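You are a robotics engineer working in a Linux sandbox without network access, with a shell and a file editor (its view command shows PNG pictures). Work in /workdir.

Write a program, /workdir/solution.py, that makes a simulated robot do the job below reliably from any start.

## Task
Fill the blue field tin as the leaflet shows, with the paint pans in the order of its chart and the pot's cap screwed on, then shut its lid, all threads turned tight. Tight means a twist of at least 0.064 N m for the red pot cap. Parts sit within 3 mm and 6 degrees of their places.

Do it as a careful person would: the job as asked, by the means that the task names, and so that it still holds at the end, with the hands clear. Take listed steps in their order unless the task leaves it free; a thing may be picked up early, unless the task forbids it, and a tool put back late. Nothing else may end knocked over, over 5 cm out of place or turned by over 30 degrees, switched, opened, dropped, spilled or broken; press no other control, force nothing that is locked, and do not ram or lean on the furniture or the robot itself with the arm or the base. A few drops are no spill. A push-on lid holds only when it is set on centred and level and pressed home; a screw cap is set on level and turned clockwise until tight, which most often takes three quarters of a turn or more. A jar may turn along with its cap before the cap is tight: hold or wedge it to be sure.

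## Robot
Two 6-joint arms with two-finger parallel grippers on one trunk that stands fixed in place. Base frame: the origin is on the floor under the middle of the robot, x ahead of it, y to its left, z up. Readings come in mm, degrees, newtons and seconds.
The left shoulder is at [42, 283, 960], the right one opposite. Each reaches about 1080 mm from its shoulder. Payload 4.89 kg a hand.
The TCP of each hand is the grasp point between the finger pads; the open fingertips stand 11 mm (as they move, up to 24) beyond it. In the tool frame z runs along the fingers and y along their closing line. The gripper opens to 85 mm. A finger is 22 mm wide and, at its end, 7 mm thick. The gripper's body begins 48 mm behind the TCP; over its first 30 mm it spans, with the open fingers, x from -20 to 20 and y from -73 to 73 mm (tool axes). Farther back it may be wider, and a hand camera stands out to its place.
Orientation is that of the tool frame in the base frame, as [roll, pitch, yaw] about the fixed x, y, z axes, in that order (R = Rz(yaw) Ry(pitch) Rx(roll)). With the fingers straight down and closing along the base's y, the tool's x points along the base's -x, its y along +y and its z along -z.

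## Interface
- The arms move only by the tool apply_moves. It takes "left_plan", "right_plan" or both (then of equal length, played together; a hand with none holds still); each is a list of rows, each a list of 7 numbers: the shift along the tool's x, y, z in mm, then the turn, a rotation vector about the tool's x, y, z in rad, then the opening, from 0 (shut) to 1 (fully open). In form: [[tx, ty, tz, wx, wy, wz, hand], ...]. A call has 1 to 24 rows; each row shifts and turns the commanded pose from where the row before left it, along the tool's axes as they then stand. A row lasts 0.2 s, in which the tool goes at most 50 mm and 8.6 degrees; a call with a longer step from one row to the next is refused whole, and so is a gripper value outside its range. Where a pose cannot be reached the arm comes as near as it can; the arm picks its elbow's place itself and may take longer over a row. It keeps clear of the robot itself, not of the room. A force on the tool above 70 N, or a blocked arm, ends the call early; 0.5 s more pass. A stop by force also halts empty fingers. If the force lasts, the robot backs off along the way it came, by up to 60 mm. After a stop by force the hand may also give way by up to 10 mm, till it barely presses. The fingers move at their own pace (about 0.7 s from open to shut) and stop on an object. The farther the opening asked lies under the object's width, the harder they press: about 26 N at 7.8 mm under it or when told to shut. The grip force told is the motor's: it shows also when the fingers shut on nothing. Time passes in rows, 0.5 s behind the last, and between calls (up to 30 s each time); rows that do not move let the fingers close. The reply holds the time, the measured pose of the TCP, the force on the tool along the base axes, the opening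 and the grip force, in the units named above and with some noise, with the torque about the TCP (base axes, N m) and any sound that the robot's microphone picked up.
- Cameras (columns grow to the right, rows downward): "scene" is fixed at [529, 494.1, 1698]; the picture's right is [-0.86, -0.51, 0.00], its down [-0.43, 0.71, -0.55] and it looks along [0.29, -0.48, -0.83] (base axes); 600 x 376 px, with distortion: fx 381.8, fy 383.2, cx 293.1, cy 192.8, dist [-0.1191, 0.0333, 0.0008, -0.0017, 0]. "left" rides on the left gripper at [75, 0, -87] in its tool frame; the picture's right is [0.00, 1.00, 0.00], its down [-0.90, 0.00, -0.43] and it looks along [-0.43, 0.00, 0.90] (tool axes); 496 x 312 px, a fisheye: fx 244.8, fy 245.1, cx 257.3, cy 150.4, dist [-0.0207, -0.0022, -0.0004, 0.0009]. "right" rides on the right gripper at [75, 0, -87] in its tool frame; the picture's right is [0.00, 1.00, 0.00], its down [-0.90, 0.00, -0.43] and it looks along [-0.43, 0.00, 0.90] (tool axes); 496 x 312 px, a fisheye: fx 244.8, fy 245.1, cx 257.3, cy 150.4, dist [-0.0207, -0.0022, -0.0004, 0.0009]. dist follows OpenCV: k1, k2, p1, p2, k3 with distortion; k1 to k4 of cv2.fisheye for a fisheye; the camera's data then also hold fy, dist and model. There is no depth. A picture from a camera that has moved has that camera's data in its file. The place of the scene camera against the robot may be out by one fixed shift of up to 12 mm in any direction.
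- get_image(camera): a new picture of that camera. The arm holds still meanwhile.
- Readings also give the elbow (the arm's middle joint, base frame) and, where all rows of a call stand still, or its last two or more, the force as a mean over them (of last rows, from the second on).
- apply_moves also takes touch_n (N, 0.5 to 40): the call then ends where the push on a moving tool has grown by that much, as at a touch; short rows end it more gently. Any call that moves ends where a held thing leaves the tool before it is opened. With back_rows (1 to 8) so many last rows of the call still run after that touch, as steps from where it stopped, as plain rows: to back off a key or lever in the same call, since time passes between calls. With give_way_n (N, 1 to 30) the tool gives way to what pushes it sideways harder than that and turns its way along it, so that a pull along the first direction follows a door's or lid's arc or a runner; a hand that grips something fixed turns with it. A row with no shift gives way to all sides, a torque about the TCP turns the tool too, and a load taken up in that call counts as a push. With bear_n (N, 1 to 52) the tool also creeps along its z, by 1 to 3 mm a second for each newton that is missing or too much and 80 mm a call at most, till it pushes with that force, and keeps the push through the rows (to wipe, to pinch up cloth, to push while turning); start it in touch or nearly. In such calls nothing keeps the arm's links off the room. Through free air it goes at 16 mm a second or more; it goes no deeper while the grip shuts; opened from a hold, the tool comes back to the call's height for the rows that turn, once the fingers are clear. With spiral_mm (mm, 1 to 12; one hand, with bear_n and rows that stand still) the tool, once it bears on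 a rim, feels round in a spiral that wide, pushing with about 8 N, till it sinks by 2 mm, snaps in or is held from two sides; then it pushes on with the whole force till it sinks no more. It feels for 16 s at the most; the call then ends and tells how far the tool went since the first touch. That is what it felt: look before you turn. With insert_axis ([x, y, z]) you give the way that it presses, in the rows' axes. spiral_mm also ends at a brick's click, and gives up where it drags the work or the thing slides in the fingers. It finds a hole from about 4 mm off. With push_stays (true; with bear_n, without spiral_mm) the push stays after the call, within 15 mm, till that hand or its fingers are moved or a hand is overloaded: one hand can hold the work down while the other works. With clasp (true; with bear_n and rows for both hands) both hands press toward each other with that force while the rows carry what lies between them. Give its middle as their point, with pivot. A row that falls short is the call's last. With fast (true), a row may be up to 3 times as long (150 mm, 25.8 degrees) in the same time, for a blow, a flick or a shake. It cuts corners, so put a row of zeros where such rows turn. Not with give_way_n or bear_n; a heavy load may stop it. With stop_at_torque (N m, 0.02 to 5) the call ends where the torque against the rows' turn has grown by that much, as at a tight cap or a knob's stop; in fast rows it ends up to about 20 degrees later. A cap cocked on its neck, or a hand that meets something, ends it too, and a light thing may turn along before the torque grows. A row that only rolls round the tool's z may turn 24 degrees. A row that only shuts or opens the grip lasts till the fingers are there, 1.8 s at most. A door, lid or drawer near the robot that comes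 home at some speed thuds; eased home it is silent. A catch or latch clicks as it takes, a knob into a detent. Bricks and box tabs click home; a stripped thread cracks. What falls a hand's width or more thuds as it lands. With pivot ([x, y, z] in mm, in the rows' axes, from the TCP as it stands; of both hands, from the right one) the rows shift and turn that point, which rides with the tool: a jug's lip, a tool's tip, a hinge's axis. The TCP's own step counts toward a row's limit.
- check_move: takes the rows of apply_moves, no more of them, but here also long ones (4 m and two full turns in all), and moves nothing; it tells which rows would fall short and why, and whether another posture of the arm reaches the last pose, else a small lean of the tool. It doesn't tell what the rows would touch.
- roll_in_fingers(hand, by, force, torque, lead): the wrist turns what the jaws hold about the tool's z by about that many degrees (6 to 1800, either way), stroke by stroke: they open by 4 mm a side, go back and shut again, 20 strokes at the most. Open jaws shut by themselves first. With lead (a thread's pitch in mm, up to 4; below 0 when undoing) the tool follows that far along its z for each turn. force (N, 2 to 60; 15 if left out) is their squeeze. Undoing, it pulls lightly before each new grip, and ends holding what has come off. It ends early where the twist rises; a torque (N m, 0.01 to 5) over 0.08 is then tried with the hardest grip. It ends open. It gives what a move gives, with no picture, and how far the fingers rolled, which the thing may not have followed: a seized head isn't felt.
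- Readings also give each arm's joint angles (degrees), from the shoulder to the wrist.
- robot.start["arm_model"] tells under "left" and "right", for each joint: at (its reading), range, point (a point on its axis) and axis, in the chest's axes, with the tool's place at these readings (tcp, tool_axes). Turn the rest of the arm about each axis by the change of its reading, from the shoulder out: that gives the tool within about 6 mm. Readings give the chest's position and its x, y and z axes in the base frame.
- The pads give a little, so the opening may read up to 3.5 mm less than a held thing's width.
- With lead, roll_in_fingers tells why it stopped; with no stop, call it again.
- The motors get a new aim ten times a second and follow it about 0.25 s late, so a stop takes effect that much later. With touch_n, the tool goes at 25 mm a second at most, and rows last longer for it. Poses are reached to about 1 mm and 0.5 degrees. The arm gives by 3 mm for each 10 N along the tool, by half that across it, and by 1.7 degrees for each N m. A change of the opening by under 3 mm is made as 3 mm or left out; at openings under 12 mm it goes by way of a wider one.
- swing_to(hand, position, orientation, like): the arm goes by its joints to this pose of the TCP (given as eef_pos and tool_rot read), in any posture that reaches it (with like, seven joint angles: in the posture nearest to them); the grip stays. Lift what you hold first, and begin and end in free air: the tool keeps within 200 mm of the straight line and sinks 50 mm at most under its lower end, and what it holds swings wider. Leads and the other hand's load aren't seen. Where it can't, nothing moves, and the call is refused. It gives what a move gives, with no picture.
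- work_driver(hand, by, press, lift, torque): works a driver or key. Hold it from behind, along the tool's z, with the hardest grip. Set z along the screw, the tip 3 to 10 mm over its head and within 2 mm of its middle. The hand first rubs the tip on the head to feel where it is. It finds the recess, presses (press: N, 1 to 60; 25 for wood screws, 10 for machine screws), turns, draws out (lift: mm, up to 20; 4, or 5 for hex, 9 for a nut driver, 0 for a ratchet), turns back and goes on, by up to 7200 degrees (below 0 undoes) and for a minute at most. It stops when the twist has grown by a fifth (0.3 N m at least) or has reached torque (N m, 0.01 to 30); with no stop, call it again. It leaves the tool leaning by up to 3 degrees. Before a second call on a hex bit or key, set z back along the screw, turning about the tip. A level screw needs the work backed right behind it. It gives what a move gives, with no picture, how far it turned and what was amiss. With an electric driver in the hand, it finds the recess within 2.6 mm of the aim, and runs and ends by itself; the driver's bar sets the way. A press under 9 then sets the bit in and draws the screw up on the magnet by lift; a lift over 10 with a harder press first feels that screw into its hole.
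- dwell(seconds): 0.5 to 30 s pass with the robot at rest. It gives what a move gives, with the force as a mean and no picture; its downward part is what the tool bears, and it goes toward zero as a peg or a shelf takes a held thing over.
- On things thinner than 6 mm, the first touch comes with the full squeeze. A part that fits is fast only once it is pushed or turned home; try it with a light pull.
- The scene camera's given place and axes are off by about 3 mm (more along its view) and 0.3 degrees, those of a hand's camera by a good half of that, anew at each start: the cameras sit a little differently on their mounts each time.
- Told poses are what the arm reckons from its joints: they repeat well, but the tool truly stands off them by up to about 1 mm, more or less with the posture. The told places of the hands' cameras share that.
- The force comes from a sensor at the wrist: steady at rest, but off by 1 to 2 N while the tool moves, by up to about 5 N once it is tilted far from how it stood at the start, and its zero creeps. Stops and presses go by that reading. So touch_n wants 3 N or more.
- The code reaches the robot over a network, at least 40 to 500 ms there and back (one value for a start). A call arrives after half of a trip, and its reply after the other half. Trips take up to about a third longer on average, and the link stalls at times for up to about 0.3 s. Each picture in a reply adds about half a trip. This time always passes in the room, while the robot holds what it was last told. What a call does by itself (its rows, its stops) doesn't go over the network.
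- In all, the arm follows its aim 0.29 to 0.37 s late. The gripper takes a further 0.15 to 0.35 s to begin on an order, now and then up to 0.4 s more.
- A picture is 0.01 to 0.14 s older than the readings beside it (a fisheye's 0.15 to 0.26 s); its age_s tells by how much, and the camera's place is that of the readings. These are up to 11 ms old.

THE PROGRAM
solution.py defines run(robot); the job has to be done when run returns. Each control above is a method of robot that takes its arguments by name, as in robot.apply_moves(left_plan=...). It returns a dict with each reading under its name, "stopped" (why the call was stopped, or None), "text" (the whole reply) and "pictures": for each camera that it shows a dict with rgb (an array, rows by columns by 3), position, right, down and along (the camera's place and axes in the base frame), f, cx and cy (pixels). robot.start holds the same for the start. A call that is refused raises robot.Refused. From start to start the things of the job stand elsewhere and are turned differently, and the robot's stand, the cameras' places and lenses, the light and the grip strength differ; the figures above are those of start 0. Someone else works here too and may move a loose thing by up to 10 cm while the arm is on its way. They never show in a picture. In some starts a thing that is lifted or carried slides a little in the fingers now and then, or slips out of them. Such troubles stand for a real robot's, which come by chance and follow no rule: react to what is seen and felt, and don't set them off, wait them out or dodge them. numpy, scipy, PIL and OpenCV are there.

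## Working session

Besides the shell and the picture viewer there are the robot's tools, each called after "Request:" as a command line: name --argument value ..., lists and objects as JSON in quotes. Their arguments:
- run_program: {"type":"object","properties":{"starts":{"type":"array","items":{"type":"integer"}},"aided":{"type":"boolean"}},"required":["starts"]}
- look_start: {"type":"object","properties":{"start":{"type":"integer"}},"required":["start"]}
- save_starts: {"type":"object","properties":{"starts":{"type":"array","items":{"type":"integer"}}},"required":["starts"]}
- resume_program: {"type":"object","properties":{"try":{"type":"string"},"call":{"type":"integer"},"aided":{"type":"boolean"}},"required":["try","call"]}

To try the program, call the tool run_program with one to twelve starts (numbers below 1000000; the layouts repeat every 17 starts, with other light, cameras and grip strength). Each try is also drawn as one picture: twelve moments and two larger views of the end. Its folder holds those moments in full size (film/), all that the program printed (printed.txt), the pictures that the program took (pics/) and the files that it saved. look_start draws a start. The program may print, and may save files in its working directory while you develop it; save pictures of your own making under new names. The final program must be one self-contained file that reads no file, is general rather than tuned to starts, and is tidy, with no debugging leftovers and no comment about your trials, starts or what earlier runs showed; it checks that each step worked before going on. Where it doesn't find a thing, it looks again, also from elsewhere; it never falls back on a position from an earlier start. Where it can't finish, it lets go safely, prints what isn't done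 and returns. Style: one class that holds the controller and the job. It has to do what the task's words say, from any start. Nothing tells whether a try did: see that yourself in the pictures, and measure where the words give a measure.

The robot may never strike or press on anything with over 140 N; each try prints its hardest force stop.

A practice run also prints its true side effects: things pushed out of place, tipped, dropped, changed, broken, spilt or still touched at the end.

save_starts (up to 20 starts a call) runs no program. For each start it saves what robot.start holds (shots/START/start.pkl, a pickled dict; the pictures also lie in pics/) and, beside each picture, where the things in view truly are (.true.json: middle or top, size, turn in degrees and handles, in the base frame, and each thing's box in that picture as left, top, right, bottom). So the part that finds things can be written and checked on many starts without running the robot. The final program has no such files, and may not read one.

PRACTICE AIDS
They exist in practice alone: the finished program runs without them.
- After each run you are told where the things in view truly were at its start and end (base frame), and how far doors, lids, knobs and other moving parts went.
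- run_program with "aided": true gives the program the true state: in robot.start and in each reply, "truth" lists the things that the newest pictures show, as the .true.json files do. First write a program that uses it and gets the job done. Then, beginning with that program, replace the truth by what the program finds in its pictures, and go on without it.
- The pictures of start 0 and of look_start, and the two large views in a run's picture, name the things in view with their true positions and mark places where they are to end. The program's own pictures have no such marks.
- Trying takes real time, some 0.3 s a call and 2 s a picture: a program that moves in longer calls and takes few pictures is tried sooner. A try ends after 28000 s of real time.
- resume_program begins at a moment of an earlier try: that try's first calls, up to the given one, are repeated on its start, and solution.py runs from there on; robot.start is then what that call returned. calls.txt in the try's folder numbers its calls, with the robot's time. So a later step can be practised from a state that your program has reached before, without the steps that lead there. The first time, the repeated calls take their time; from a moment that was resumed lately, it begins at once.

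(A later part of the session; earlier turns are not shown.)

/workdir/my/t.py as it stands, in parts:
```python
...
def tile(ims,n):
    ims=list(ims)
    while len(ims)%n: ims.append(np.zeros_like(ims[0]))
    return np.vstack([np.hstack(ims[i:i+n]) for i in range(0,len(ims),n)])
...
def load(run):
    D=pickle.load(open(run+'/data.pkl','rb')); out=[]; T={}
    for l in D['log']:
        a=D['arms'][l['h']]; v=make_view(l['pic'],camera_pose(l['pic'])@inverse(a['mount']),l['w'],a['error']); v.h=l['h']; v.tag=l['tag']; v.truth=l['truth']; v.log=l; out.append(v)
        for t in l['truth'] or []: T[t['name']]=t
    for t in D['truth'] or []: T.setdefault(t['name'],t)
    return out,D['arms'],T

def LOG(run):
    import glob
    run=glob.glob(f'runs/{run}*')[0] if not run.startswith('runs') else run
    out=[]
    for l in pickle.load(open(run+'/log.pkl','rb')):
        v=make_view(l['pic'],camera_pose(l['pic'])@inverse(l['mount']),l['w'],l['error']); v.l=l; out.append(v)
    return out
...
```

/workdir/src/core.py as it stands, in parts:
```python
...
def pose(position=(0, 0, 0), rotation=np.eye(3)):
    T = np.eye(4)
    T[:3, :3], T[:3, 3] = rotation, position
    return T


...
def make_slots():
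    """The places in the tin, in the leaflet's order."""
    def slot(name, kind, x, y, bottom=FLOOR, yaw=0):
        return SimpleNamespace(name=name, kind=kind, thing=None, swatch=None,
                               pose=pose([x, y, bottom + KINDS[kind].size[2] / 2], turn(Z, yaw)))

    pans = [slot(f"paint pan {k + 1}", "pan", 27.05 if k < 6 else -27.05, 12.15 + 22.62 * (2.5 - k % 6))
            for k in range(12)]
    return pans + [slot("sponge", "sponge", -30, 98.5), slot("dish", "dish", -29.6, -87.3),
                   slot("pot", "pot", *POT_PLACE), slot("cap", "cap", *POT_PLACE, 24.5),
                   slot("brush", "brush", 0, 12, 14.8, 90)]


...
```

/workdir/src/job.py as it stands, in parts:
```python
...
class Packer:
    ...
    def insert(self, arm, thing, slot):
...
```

```bash
cd /workdir; cat > my/n.sh <<'E'
grep -v "found\|colour gap\|SAVED" runs/$1*/notes.txt | sed 's/stopped in row//; s/the commanded pose.*//' | cut -c1-${2:-170}
E
for s in 31 17 21; do echo == $s; sh my/n.sh 016_start$s | grep "PLAN\|lowered\|check\|SETB" | awk '{ $1="";$2="";$3=""; print}' | sed 's/paint pan/pan/; s/lowered//; s/\] \[.*\] /] /' | awk '/PLAN/{printf "\n%s %s %s:",$2,$3,$4; next} {gsub(/  +/," "); printf "%s;",$0}' | cut -c1-330; echo; done
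```

```text
== 31

pan 1 right: [-0. -0.8 0.7] 90.32; check 0.65 [-0.1 0.1 -0. -0.6 0. -0.1];
pan 2 left: [-0.7 -0.3 2.9] -89.87; [0.1 1.7 4.4] -89.87; [ 0.1 -0.6 2.9] -89.87; [ 1. -0.2 4.3] -89.87; [-0.6 -0.4 2.4] -89.87; [-0.2 -0.9 3.2] -89.98; [0.4 1.6 4.9] -89.98; [-0.3 -1.1 0.6] -89.98; check 0.77 [-0.3 0. 0. 0.2 0.1 -0.2];
pan 3 right: [0.1 0.3 0.6] -90.01; check 0.73 [ 0.6 0.1 -0. -0.7 -0.1 -0. ];
pan 4 left: [-0.2 -1. -0. ] 90.09; check 0.90 [-0.1 -0.6 0. 0.3 -0.2 0. ];
pan 5 left: [0.3 0.1 2.4] 89.75; [-0. -0.3 2.4] 89.75; [0.1 0.6 0.2] 89.75; check 0.87 [ 0.2 0.9 0.1 0.4 0.2 -0. ];
pan 6 right: [0.1 0.1 3.1] -90.02; [-0. 1.1 3.3] -90.02; [-0.1 -0. 3.2] -90.02; [ 1.1 -0. 2.9] -90.02; [-0.4 -0.4 3.5] -90.02; [0. 0.1 3.2] -90.20; [0. 0.8 3.2] -90.20; [ 0.2 -0.4 3.5] -90.20; [0.6 0.2 3.2] -90.20; [ 0.1 -0.2 3. ] -90.20; [0.2 0.2 2.9] -90.21; check 0.79 [ 0.7 0.4 -0. 0.1 -0.1 0.1];
pan 7 left: [ 0.1 -0.1 4.1] -89.86; [-0.1 1.5 4.3] -89.86; [-0.1 -1.7 3.2] -89.86; [ 1. -0.2 4.3] -89.86; [-1.3 0.4 4.2] -89.86; [-0.6 0.8 4.5] -89.62; [0.8 1. 4.3] -89.62; [-0.5 -1.4 0.6] -89.62; check 0.72 [-0.1 0. 0. -0.1 -0.1 -0.1];
pan 8 right: [ 0.3 -0.2 0.9] -90.11; check 0.84 [ 0.1 0.9 0. 0.4 -0. -0.3];
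pan 9 left: [ 0. -0.6 0.7] 89.91; check 0.88 [-0.1 0.1 0. -0.3 -0.2 -0. ];
pan 10 right: SETBACK the pan 10 does not go in as it is held; [-0.3 -0.3 -2.2] 0.00;
pan 10 right: [ 0.4 -0.1 0.3] 89.61; check 0.78 [-0.1 0.4 0. 0.3 -0.1 -0.2];
pan 11 right: [0.5 0.2 2.4] 90.16; [-0.1 -0.8 3.3] 90.16; [0.3 0.4 2.7] 90.16; [-1.7 -0.1 4.7] 90.16; [1.1 0.3 2.7] 90.16; [0.5 0.4 2.7] 90.19; [-0.7 -1.3 4.5] 90.19; [0.1 0.9 0.4] 90.19; check 0.79 [-0.3 1.7 0. -0.7 -0. 0.9];
pan 12 left: SETBACK the pan 12 does not go in as it is held; [0.2 0.2 0.2] 0.00;
pan 12 left: [-0.2 -0. 3. ] 90.18; [ 0.3 -1.4 3.4] 90.18; [0.1 0.9 3.1] 90.18; [-0.8 0.3 2.7] 90.18; [0.7 0.4 3.9] 90.18; [ 0.2 -0.4 0.5] 90.20; check 0.85 [ 0.4 0.6 0. 0.1 -0. 0.2];
sponge left True: [ 0.4 0.7 -1.1] 89.93; check 0.90 [-0.4 -0. 0.1 -0. 0.2 0.1];
dish left True: [-0.2 -0.5 0.1] 89.98; check 0.92 [ 0.9 -0.1 0. 0.4 0.2 -0.2];
pot right True: [-0.6 -0.2 0.4] -89.57; check 0.76 [ 1.4 -0. -0. -0.1 0.2 0.8];
cap right True: [-0.2 0.1 3.9] 74.48; [ 0.1 -0.7 3.6] 74.48; [-0.2 0.7 3.8] 74.48; [-0.6 -0.2 3.7] 74.48; [0.8 0.4 3.3] 74.48; [1.2 0.1 0.7] 74.51; check 0.77 [ 1.2 -2.3 -0.1 0. -0.1 -0.1];
brush left True: [-0.7 -0.1 -0.7] 89.92; check 0.89 [-0. -0.1 -0. 0. 0.8 0.1];

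== 17

pan 1 right: [0.2 0.3 0.1] 89.67; check 0.81 [0.5 0.1 0.1 1.7 0. 0.1];
pan 2 left: [0. 0.4 2.6] 89.90; [-0.2 -1.5 3.8] 89.90; [ 0. 1.2 -0. ] 89.90; check 0.87 [ 0.2 -0.2 0. 0.5 0. 0.1];
pan 3 right: SETBACK the right hand did not get through: 6 (right hand): the held thing left the tool;;
pan 3 right: [ 0.3 -0. 0.3] 89.82; check 0.92 [ 0.2 0.2 0. -0.1 0. 0. ];
pan 4 left: [0.1 0.4 2.8] 89.99; [-0.6 -1.8 4.5] 89.99; [0.2 0.7 0.3] 89.99; check 0.91 [ 0.5 -0.1 0. -0.4 0.2 0. ];
pan 5 left: [0.6 1.1 2.8] 90.56; [-0.3 -2.1 4.7] 90.56; [0.4 1.3 2.1] 90.56; [-0.9 0.2 3.8] 90.56; [1.1 0. 3.8] 90.56; [0.1 0.8 2.8] 90.57; [ 0.1 -2.5 4.8] 90.57; [0.1 1.4 0.5] 90.57; check 0.85 [ 0. 0.5 0. -0.9 0. -0. ];
pan 6 right: [ 1. -0.1 3.6] -89.83; [-0.4 0.2 2.6] -89.83; [ 0.3 -0.6 3. ] -89.83; [1.1 0.3 3.8] -89.83; [-0.5 0.2 0.3] -89.83; check 0.96 [ 0.4 -0.7 0.1 0.9 -0. -0.4];
pan 7 left: [0.3 0.7 2.3] 89.73; [-0.5 -1.2 3.7] 89.73; [-0. 0.5 0.3] 89.73; check 0.89 [-0.9 -0.3 0. 0.1 0.1 0.1];
pan 8 right: [-0. -0.3 4.4] 89.59; [-0.1 -0.6 4.2] 89.59; [0.2 0.4 5.3] 89.59; [-1.2 0.1 4.8] 89.59; [1.2 0.4 5.6] 89.59; [ 0. -0.1 2.2] 89.70; [ 0.3 -0.2 2.2] 89.70; [-0.1 0.8 5.3] 89.70; [-0.7 0.3 4.4] 89.70; [ 0.7 -0.1 4.9] 89.70; [-0. -0.4 5. ] 89.60; check 0.87 [-0.2 -0.3 0. 0.2 0.1 -0.1];
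pan 9 left: [-0. 0.4 2.1] 89.79; [ 0.3 -0.9 3.5] 89.79; [0.3 0.4 0. ] 89.79; check 0.88 [ 0.2 -0.4 0. 0.1 0.1 -0.1];
pan 10 left: SETBACK the left hand did not get through: 5 (left hand): the force on the tool changed by as much as was asked;;
pan 10 right: [-0.5 0.1 -1.4] 0.07;
pan 10 right: [-0.1 -0.1 2.4] -89.37; [0.3 0.8 3.3] -89.37; [-0.5 -0.5 0.3] -89.37; check 0.95 [-0. -0.6 0.1 1.5 0.1 0.6];
pan 11 right: [-0.4 -0.3 1.7] -89.88; check 0.73 [ 0.2 -1.4 0. 0. 0.1 -0.4];
pan 12 left: [-0.4 0.6 3. ] 90.05; [ 0.1 -1.4 4.7] 90.05; [-0.2 1.4 0.7] 90.05; check 0.85 [ 0.1 0.5 0. 0. 0. -0.1];
sponge left True: [0.3 0.6 0.1] 89.76; check 0.95 [ 0.2 -1.2 0. 0. 0. -0.2];
dish left True: [ 0.3 -0.2 3.3] -90.10; [-0.1 0.8 2.6] -90.10; [ 0.1 -0.5 3.4] -90.10; [ 1.6 -0.6 4.4] -90.10; [-1.4 0.4 2.6] -90.10; [0. 0. 2.5] -90.22; [0.1 0.7 2.8] -90.22; [ 0.1 -0.7 0.5] -90.22; check 0.92 [-0.9 0.8 0. 1. -0.1 0.7];
pot right True: [ 0.2 -0.8 0.4] -89.81; check 0.90 [-0.5 -0.6 0.1 -0.8 0.4 -0.3];
cap right True: [ 0.4 -0.4 0.4] 74.63; check 0.85 [ 1.1 -2.7 -0.1 -0. -0.1 -0.3];
brush left True: [ 0.6 -0.5 -0.9] 90.10; check 0.88 [-1.2 0.2 -0. 0. 0.6 -0.1];

== 21

pan 1 right: [-0. 0.8 3.6] 89.50; [ 0.2 -1.3 3.7] 89.50; [-0. -0.1 1.6] 89.50; check 0.70 [-0.4 -1.2 -0. 0.2 -0. -0.1];
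pan 2 left: [-0.1 0.5 3.8] -89.63; [0.3 1.2 3.6] -89.63; [-0.6 -1.3 5. ] -89.63; [1.4 0.8 3.5] -89.63; [-1.8 -0.5 5.1] -89.63; [-0.5 -0.5 5.1] -89.66; [0.4 1.5 4. ] -89.66; [-0.6 -1.5 5.4] -89.66; [1.4 1.1 3.3] -89.66; [-1.3 -0.2 5.4] -89.66; [-0.4 0.1 5. ] -89.46; check 0.69 [-0.1 -0.3 0. 0.1 -0.1 0.1];
pan 3 right: [-0.4 0.5 0.5] -89.64; check 0.81 [0.5 0.3 0. 0.2 0.1 0. ];
pan 4 left: [0.8 0.4 0.4] 89.97; check 0.78 [-0.4 0.4 -0. -0.9 -0.1 0. ];
pan 5 left: [0.8 0. 2.8] 90.26; [ 0. -0.8 3.8] 90.26; [0.1 1.1 3.9] 90.26; [-1.8 0.4 5.2] 90.26; [ 0.9 -0.3 0.6] 90.26; check 0.87 [ 0.2 0.1 0. -0.4 -0. -0.1];
pan 6 right: [-0.4 0.6 3. ] -89.23; [0. 0.3 3.2] -89.23; [ 0.4 -0.2 3.5] -89.23; [ 0.8 -0.4 4.2] -89.23; [-1.2 0.3 3.3] -89.23; [0.1 0.1 3.8] -89.21; [-0.2 1.1 3.1] -89.21; [ 1. -0.4 4.3] -89.21; [ 1. -0.4 4.2] -89.21; [-1.1 0.3 3.5] -89.21; [-0.5 0.2 3. ] -89.21; check 0.89 [-0.2 0.1 0. 0.5 0.1 0.2];
pan 7 left: [0.2 0.3 2.8] -89.49; [0.5 0.8 1.9] -89.49; [-0.6 -0.3 3.6] -89.49; [ 1.1 -0.2 3.6] -89.49; [-1. -0.4 3.4] -89.49; [0.7 0.3 0.3] -89.34; check 0.77 [ 0.6 1. 0. 0.4 -0.2 0.3];
pan 8 right: [-0.2 1.2 3.2] 89.81; [ 0.5 -2. 4.5] 89.81; [-0.3 1. 0.7] 89.81; check 0.81 [-0.1 -0.1 0. 0.1 -0.1 0.4];
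pan 9 left: [-0.3 0.4 3.6] -89.89; [-0.4 0.6 3.6] -89.89; [ 0.7 -1.3 5.1] -89.89; [1.1 0.3 3.8] -89.89; [-0.5 0.1 3.9] -89.89; [0.3 0.8 3.7] -89.90; [0.4 1.1 3.7] -89.90; [-0.5 -1.7 5.4] -89.90; [1.2 0.5 4.4] -89.90; [-1. -0.1 4.7] -89.90; [-0.1 0.2 4.4] -90.06; check 0.68 [ 0.4 0.1 -0. -0.7 0.1 0.4];
pan 10 right: [0.1 0.3 3.6] -89.45; [0.6 1. 4.1] -89.45; [ 0.2 -0.2 4.1] -89.45; [ 0.3 -0.3 4. ] -89.45; [-0.6 0.1 4.2] -89.45; [0.2 0.3 3.5] -89.53; [0.2 0.5 3.3] -89.53; [-0.2 -0.4 3.9] -89.53; [ 1. -0.5 4.3] -89.53; [-0.8 0.1 3.5] -89.53; [-0.2 0.7 3.3] -89.48; check 0.87 [ 0.6 -0.2 0. 0.2 0. 0.1];
pan 11 right: [-0.3 0.3 0.4] -89.65; check 0.89 [ 0.2 0.2 0. -0.4 0. 0.2];
pan 12 left: [0. 0.5 3.5] -89.82; [0. 0.7 3.3] -89.82; [ 0.1 -1.5 4.9] -89.82; [1.1 0.7 3.4] -89.82; [-0.9 -0.1 3.8] -89.82; [0.3 0.5 3.8] -89.81; [-0.5 0.7 3.7] -89.81; [ 0.6 -0.6 4.6] -89.81; [ 0.5 -0.1 4.4] -89.81; [-0.5 0.3 3.9] -89.81; [-0.4 0.1 4.7] -89.54; check 0.59 [ 0.4 0.1 0. 0.3 -0. -0.2];
sponge left True: SETBACK the sponge does not go in as it is held; [ 0.9 -0.1 -3.1] 0.00;
sponge left True: SETBACK the left hand did not get through: 1 (left hand): the held thing left the tool;;
sponge left True: SETBACK the fingers did not shut well on the sponge;
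sponge left True: [-0. -0.4 0. ] 90.14; check 0.93 [-0.8 -0.6 0. 0. 0.2 -0.1];
dish left True: [0.8 0.7 2.8] -89.83; [-1. 0.4 4.3] -89.83; [-0.1 -0.8 3.8] -89.83; [ 1.5 -0.1 2.3] -89.83; [-0.8 -0. 3.8] -89.83; [ 0.5 -0. 2. ] -89.75; [0.3 0.9 1.4] -89.75; check 0.77 [ 0.1 0.7 0.2 2.7 -0.2 -0. ];
pot right True: [ 0.2 0.1 -0.2] -0.07; check 0.77 [ 0.1 -0.3 0. -0.8 0.2 0.1];
cap right True: [ 0.8 0.3 -0.1] 75.09; check 0.77 [ 0.6 -2.5 -0.1 -0. -0.1 0. ];
brush left True: [ 1.3 -0.1 -1. ] 90.16; check 0.86 [-0.1 0.4 -0. -0. 1. -0. ];
```

```bash
cd /workdir; for s in 31 17 21; do echo == $s; sh my/n.sh 016_start$s | sed -n '/PLAN cap/,$p' | grep -v "close look\|gripped"; done
```

```text
== 31
 484   702 p97  PLAN cap right True 0.08 flat [ -0.   -0.    0.  -15.2] [ 0.  -0.   0.  -0.4] 42.00 [ 0.   0.  21.7]
 491   713 p99  held 0.82 [ 0.5  0.1 -0.2 -0.  -1.5 -0. ]
 494   720 p100 held 0.96 [-0.   0.2  0.1 -0.   0.3 -0. ]
 494   720 p100 tin 0.71 [-1.9 -0.  -0.1]
 498   725 p100 lowered [-0.2  0.1  3.9] [-0.5, -0.2, 1.5] 74.48
 500   727 p100 lowered [ 0.1 -0.7  3.6] [0.0, -0.3, 0.8] 74.48
 502   730 p100 lowered [-0.2  0.7  3.8] [-0.3, -0.3, 1.5] 74.48
 504   732 p100 lowered [-0.6 -0.2  3.7] [-0.3, -0.2, 1.2] 74.48
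 506   735 p100 lowered [0.8 0.4 3.3] [0.4, -0.4, 0.1] 74.48
 509   737 p101 held 0.94 [-0.   0.1  0.1 -0.  -0.  -0. ]
 509   737 p101 tin 0.76 [-0.  -0.4  0. ]
 514   744 p101 lowered [1.2 0.1 0.7] [-0.1, -0.7, 1.1] 74.51
 515   749 p101 stroke [ 27.9 -88.4  50.9] 151.81 [1.2, 0.1, 7.8] [0.02, 0.05, 0.01] None
 521   764 p101 stroke [ 28.9 -87.   46.5] 158.00 [-0.5, 0.7, 7.9] [0.12, -0.03, 0.01] None
 527   780 p101 stroke [ 28.8 -88.5  46.7] 158.40 [-1.2, 1.1, 8.8] [-0.01, 0.02, 0.03] None
 533      REPLY right joints allow a turn about the tool's z of: [170.0, -170.0] |  11 (right hand): the torque grew by the amount asked; 
 533   792 p101 stroke [ 27.9 -87.9  47.6] 60.30 [-0.8, -0.8, 0.4] [0.01, 0.08, -0.11]  11 (right hand): the torque grew by the amount asked; 
 537      REPLY right joints allow a turn about the tool's z of: [230.0, -110.0] |  3 (right hand): the torque grew by the amount asked; 
 537   799 p101 stroke [ 28.5 -88.4  48.3] 3.20 [0.1, -0.4, 1.3] [0.04, -0.01, -0.1]  3 (right hand): the torque grew by the amount asked; 
 540   803 p102 check 0.77 [ 1.2 -2.3 -0.1  0.  -0.1 -0.1]
 541   806 p102 PLAN brush left True 4.46 flat [-0.6 -0.8  0.  89.7] [ 0.  -0.   0.  89.5] 25.00 [ 0.   0.  23.4]
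 549   816 p104 held 0.86 [ 0.2  0.8 -0.1 -0.  -0.7  0.3]
 551   820 p105 held 0.84 [ 0.1  0.2 -0.1 -0.   0.3 -0.1]
 551   820 p105 tin 0.88 [0.3 0.8 0.3]
 555   826 p105 lowered [-0.7 -0.1 -0.7] [-1.2, -0.8, 0.1] 89.92
 558   829 p106 check 0.89 [-0.  -0.1 -0.   0.   0.8  0.1]
== 17
 498   835 p100 PLAN cap right True 0.01 flat [ 0.   0.  -0.   1.2] [ 0.  -0.   0.  -0.2] 42.00 [ 0.   0.  21.7]
 506   848 p102 held 0.98 [-0.3  0.2 -0.  -0.  -0.2 -0. ]
 508   851 p103 held 0.98 [ 0.   0.2  0.  -0.  -0.1 -0. ]
 508   851 p103 tin 0.75 [-0.4 -0.4 -0.2]
 512   858 p103 lowered [ 0.4 -0.4  0.4] [-0.1, 0.8, 1.4] 74.63
 513   863 p103 stroke [ 27.8 -87.3  51.5] 151.80 [0.7, -0.5, 8.6] [-0.2, 0.0, -0.01] None
 519   880 p103 stroke [ 29.5 -86.6  46.1] 158.40 [-3.6, 1.8, 7.6] [-0.18, 0.07, 0.0] None
 525   896 p103 stroke [ 29.7 -88.   47.2] 158.10 [-1.2, 0.8, 6.5] [-0.16, -0.02, 0.0] None
 531      REPLY right joints allow a turn about the tool's z of: [180.0, -160.0] |  11 (right hand): the torque grew by the amount asked; 
 531   911 p103 stroke [ 29.1 -88.   48. ] 60.70 [-2.0, 1.3, 1.7] [-0.16, -0.01, -0.12]  11 (right hand): the torque grew by the amount asked; 
 537      REPLY right joints allow a turn about the tool's z of: [240.0, -110.0] |  3 (right hand): the torque grew by the amount asked; 
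 537   920 p103 stroke [ 29.3 -88.4  48.4] 5.00 [-1.3, 0.7, 1.0] [-0.18, -0.12, -0.15]  3 (right hand): the torque grew by the amount asked; 
 540   924 p104 check 0.85 [ 1.1 -2.7 -0.1 -0.  -0.1 -0.3]
 541   927 p104 PLAN brush left True 3.06 flat [-0.4  0.2  0.  89.7] [ 0.  -0.   0.  89.6] 25.00 [ 0.   0.  23.4]
 549   940 p106 held 0.87 [-1.4 -1.  -0.1  0.  -0.9  0. ]
 551   944 p107 held 0.87 [ 0.1 -0.2 -0.1 -0.   0.3  0.1]
 551   944 p107 tin 0.86 [ 1.2 -0.9  0.3]
 555   950 p107 lowered [ 0.6 -0.5 -0.9] [1.2, 0.9, 1.1] 90.10
 558   954 p108 check 0.88 [-1.2  0.2 -0.   0.   0.6 -0.1]
== 21
 591   853 p110 PLAN cap right True 0.00 flat [ 0.  -0.   0.   0.4] [ 0.  -0.   0.   0.2] 42.00 [ 0.   0.  21.7]
 600   864 p112 held 0.92 [-0.4 -0.4  0.1  0.   0.5 -0. ]
 602   867 p113 held 0.95 [ 0.  -0.1  0.   0.  -0.4 -0. ]
 602   867 p113 tin 0.69 [ 0.1 -0.  -0.1]
 607   874 p113 lowered [ 0.8  0.3 -0.1] [-0.5, -0.2, 0.1] 75.09
 608   879 p113 stroke [ 30.5 -87.1  51.4] 151.80 [-3.1, 1.6, 8.0] [0.04, 0.02, 0.05] None
 614   896 p113 stroke [ 29.6 -86.5  46.8] 158.40 [-0.2, 0.3, 7.7] [0.01, -0.1, 0.03] None
 619   910 p113 stroke [ 29.6 -86.6  46.7] 158.70 [-0.3, 0.6, 6.4] [-0.09, 0.04, 0.02] None
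 625      REPLY right joints allow a turn about the tool's z of: [170.0, -170.0] |  11 (right hand): the torque grew by the amount asked; 
 625   924 p113 stroke [ 29.8 -86.7  48.1] 67.40 [-0.6, -0.3, -0.5] [-0.01, -0.19, 0.02]  11 (right hand): the torque grew by the amount asked; 
 630      REPLY right joints allow a turn about the tool's z of: [240.0, -110.0] |  3 (right hand): the torque grew by the amount asked; 
 630   931 p113 stroke [ 29.9 -86.3  48.3] 4.50 [-0.3, -0.4, 0.0] [0.1, -0.09, -0.09]  3 (right hand): the torque grew by the amount asked; 
 633   935 p114 check 0.77 [ 0.6 -2.5 -0.1 -0.  -0.1  0. ]
 634   938 p114 PLAN brush left True 2.97 flat [-0.7 -0.1  0.  89.6] [ 0.  -0.   0.  90.1] 25.00 [ 0.   0.  23.4]
 643   950 p116 held 0.80 [-0.2 -0.4 -0.1  0.  -1.3 -0.2]
 645   954 p117 held 0.80 [ 0.1 -0.3 -0.   0.   0.3  0.2]
 645   954 p117 tin 0.83 [-0.9 -0.9  0.1]
 650   961 p117 lowered [ 1.3 -0.1 -1. ] [0.2, -0.1, 0.6] 90.16
 653   964 p118 check 0.86 [-0.1  0.4 -0.  -0.   1.  -0. ]
```

```bash
cd /workdir; python - <<'E'
import sys; sys.path.insert(0,'my')
from t import *
ims=[]
for s in (31,17,21):
    L=pickle.load(open(f'runs/016_start{s}/log.pkl','rb'))
    T={t['name']:t for t in L[-1]['truth']}; c=np.array(T['blue field tin']['centre'])
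    print(s,[(n.split()[-1] if 'pan' not in n else n.split()[0],(np.array(t['centre'])-c).tolist(),t['tilt'],t['foot_top_z']) for n,t in T.items() if t['tilt']>0 or 'sponge' in n])
    for i,l in enumerate(L):
        for t in l['truth']:
            if 'sponge' in t['name'] and i>len(L)-24 and abs(t['centre'][1]-c[1])<120: print('   ',i,np.array(t['centre'])-c,t['tilt'],t['yaw'],end=';')
    print()
    v=LOG(f'016_start{s}')
    ims+=[cv2.resize(v[i].rgb[:,60:440,::-1],None,fx=1.5,fy=1.5,interpolation=cv2.INTER_CUBIC) for i in (-1,-5)]
cv2.imwrite('my/a.png',tile(ims[::2]+ims[1::2],3))
E
grep -i sponge runs/008_start14/printed.txt | cut -c1-200 | tail -4
```

```text
31 [('sponge', [-31.0, 98.0, 3.0], 11, [762.0, 782.0])]
    88 [-31.  97.  35.] 2 90.0;    89 [-31.  98.   3.] 12 90.0;    90 [-31.  98.   3.] 12 90.0;    91 [-31.  98.   3.] 12 90.0;    92 [-31.  98.   3.] 12 90.0;    93 [-31.  98.   3.] 12 90.0;    94 [-31.  98.   3.] 12 90.0;    95 [-31.  98.   3.] 12 90.0;    96 [-31.  98.   3.] 12 90.0;    97 [-31.  98.   3.] 12 90.0;    98 [-31.  98.   3.] 12 90.0;    99 [-31.  98.   3.] 12 90.0;    100 [-31.  98.   3.] 12 90.0;    101 [-31.  98.   3.] 12 90.0;    102 [-31.  98.   3.] 11 90.0;    103 [-31.  98.   3.] 11 90.0;    104 [-31.  98.   3.] 11 90.0;    105 [-31.  98.   3.] 11 90.0;    106 [-31.  98.   3.] 11 90.0;
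17 [('grey', [-29.0, -21.0, 1.0], 15, [762.0, 779.0]), ('sponge', [-31.0, 96.0, 3.0], 14, [762.0, 783.0])]
    90 [-32.  97.  31.] 2 89.0;    91 [-31.  96.   3.] 14 90.0;    92 [-31.  96.   3.] 14 90.0;    93 [-31.  96.   3.] 14 90.0;    94 [-31.  96.   3.] 14 90.0;    95 [-31.  96.   3.] 14 90.0;    96 [-31.  96.   3.] 14 90.0;    97 [-31.  96.   3.] 14 90.0;    98 [-31.  96.   3.] 14 90.0;    99 [-31.  96.   3.] 14 90.0;    100 [-31.  96.   3.] 14 90.0;    101 [-31.  96.   3.] 14 90.0;    102 [-31.  96.   3.] 14 90.0;    103 [-31.  96.   3.] 14 90.0;    104 [-31.  96.   3.] 14 90.0;    105 [-31.  96.   3.] 14 90.0;    106 [-31.  96.   3.] 14 90.0;    107 [-31.  96.   3.] 14 90.0;    108 [-31.  96.   3.] 14 90.0;
21 [('black', [-28.0, -44.0, 1.0], 9, [762.0, 777.0]), ('sponge', [-32.0, 96.0, 3.0], 14, [762.0, 783.0])]
    96 [-33.  96.  35.] 0 -90.0;    97 [-32.  96.   3.] 14 -90.0;    98 [-32.  96.   3.] 14 -90.0;    99 [-32.  96.   3.] 14 -90.0;    100 [-32.  96.   3.] 14 -90.0;    101 [-32.  96.   3.] 14 -90.0;    102 [-32.  96.   3.] 14 -90.0;    103 [-32.  96.   3.] 14 -90.0;    104 [-32.  96.   3.] 14 -90.0;    105 [-32.  96.   3.] 14 -90.0;    106 [-32.  96.   3.] 14 -90.0;    107 [-32.  96.   3.] 14 -90.0;    108 [-32.  96.   3.] 14 -90.0;    109 [-32.  96.   3.] 14 -90.0;    110 [-32.  96.   3.] 14 -90.0;    111 [-32.  96.   3.] 14 -90.0;    112 [-32.  96.   3.] 14 -90.0;    113 [-32.  96.   3.] 14 -90.0;    114 [-32.  96.   3.] 14 -90.0;    115 [-32.  96.   3.] 14 -90.0;    116 [-32.  96.   3.] 14 -90.0;    117 [-32.  96.   3.] 14 -90.0;    118 [-32.  96.   3.] 14 -90.0;
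sponge_e [([608.0, 96.0, 780.0], [22.0, 32.0, 16.0], 90.0, 0, [772.0, 788.0])]
sponge_f [([608.0, 94.0, 772.0], [22.0, 32.0, 16.0], 90.0, 4, [764.0, 781.0])]
sponge_g [([607.0, 93.0, 771.0], [22.0, 32.0, 16.0], 90.0, 6, [762.0, 780.0])]
[('blue field tin', [638.0, -5.0, 769.0]), ('yellow paint pan', [768.0, -287.0, 764.0]), ('orange paint pan', [683.0, 262.0, 764.0]), ('red paint pan', [568.0, -367.0, 764.0]), ('pink paint pan', [740
```

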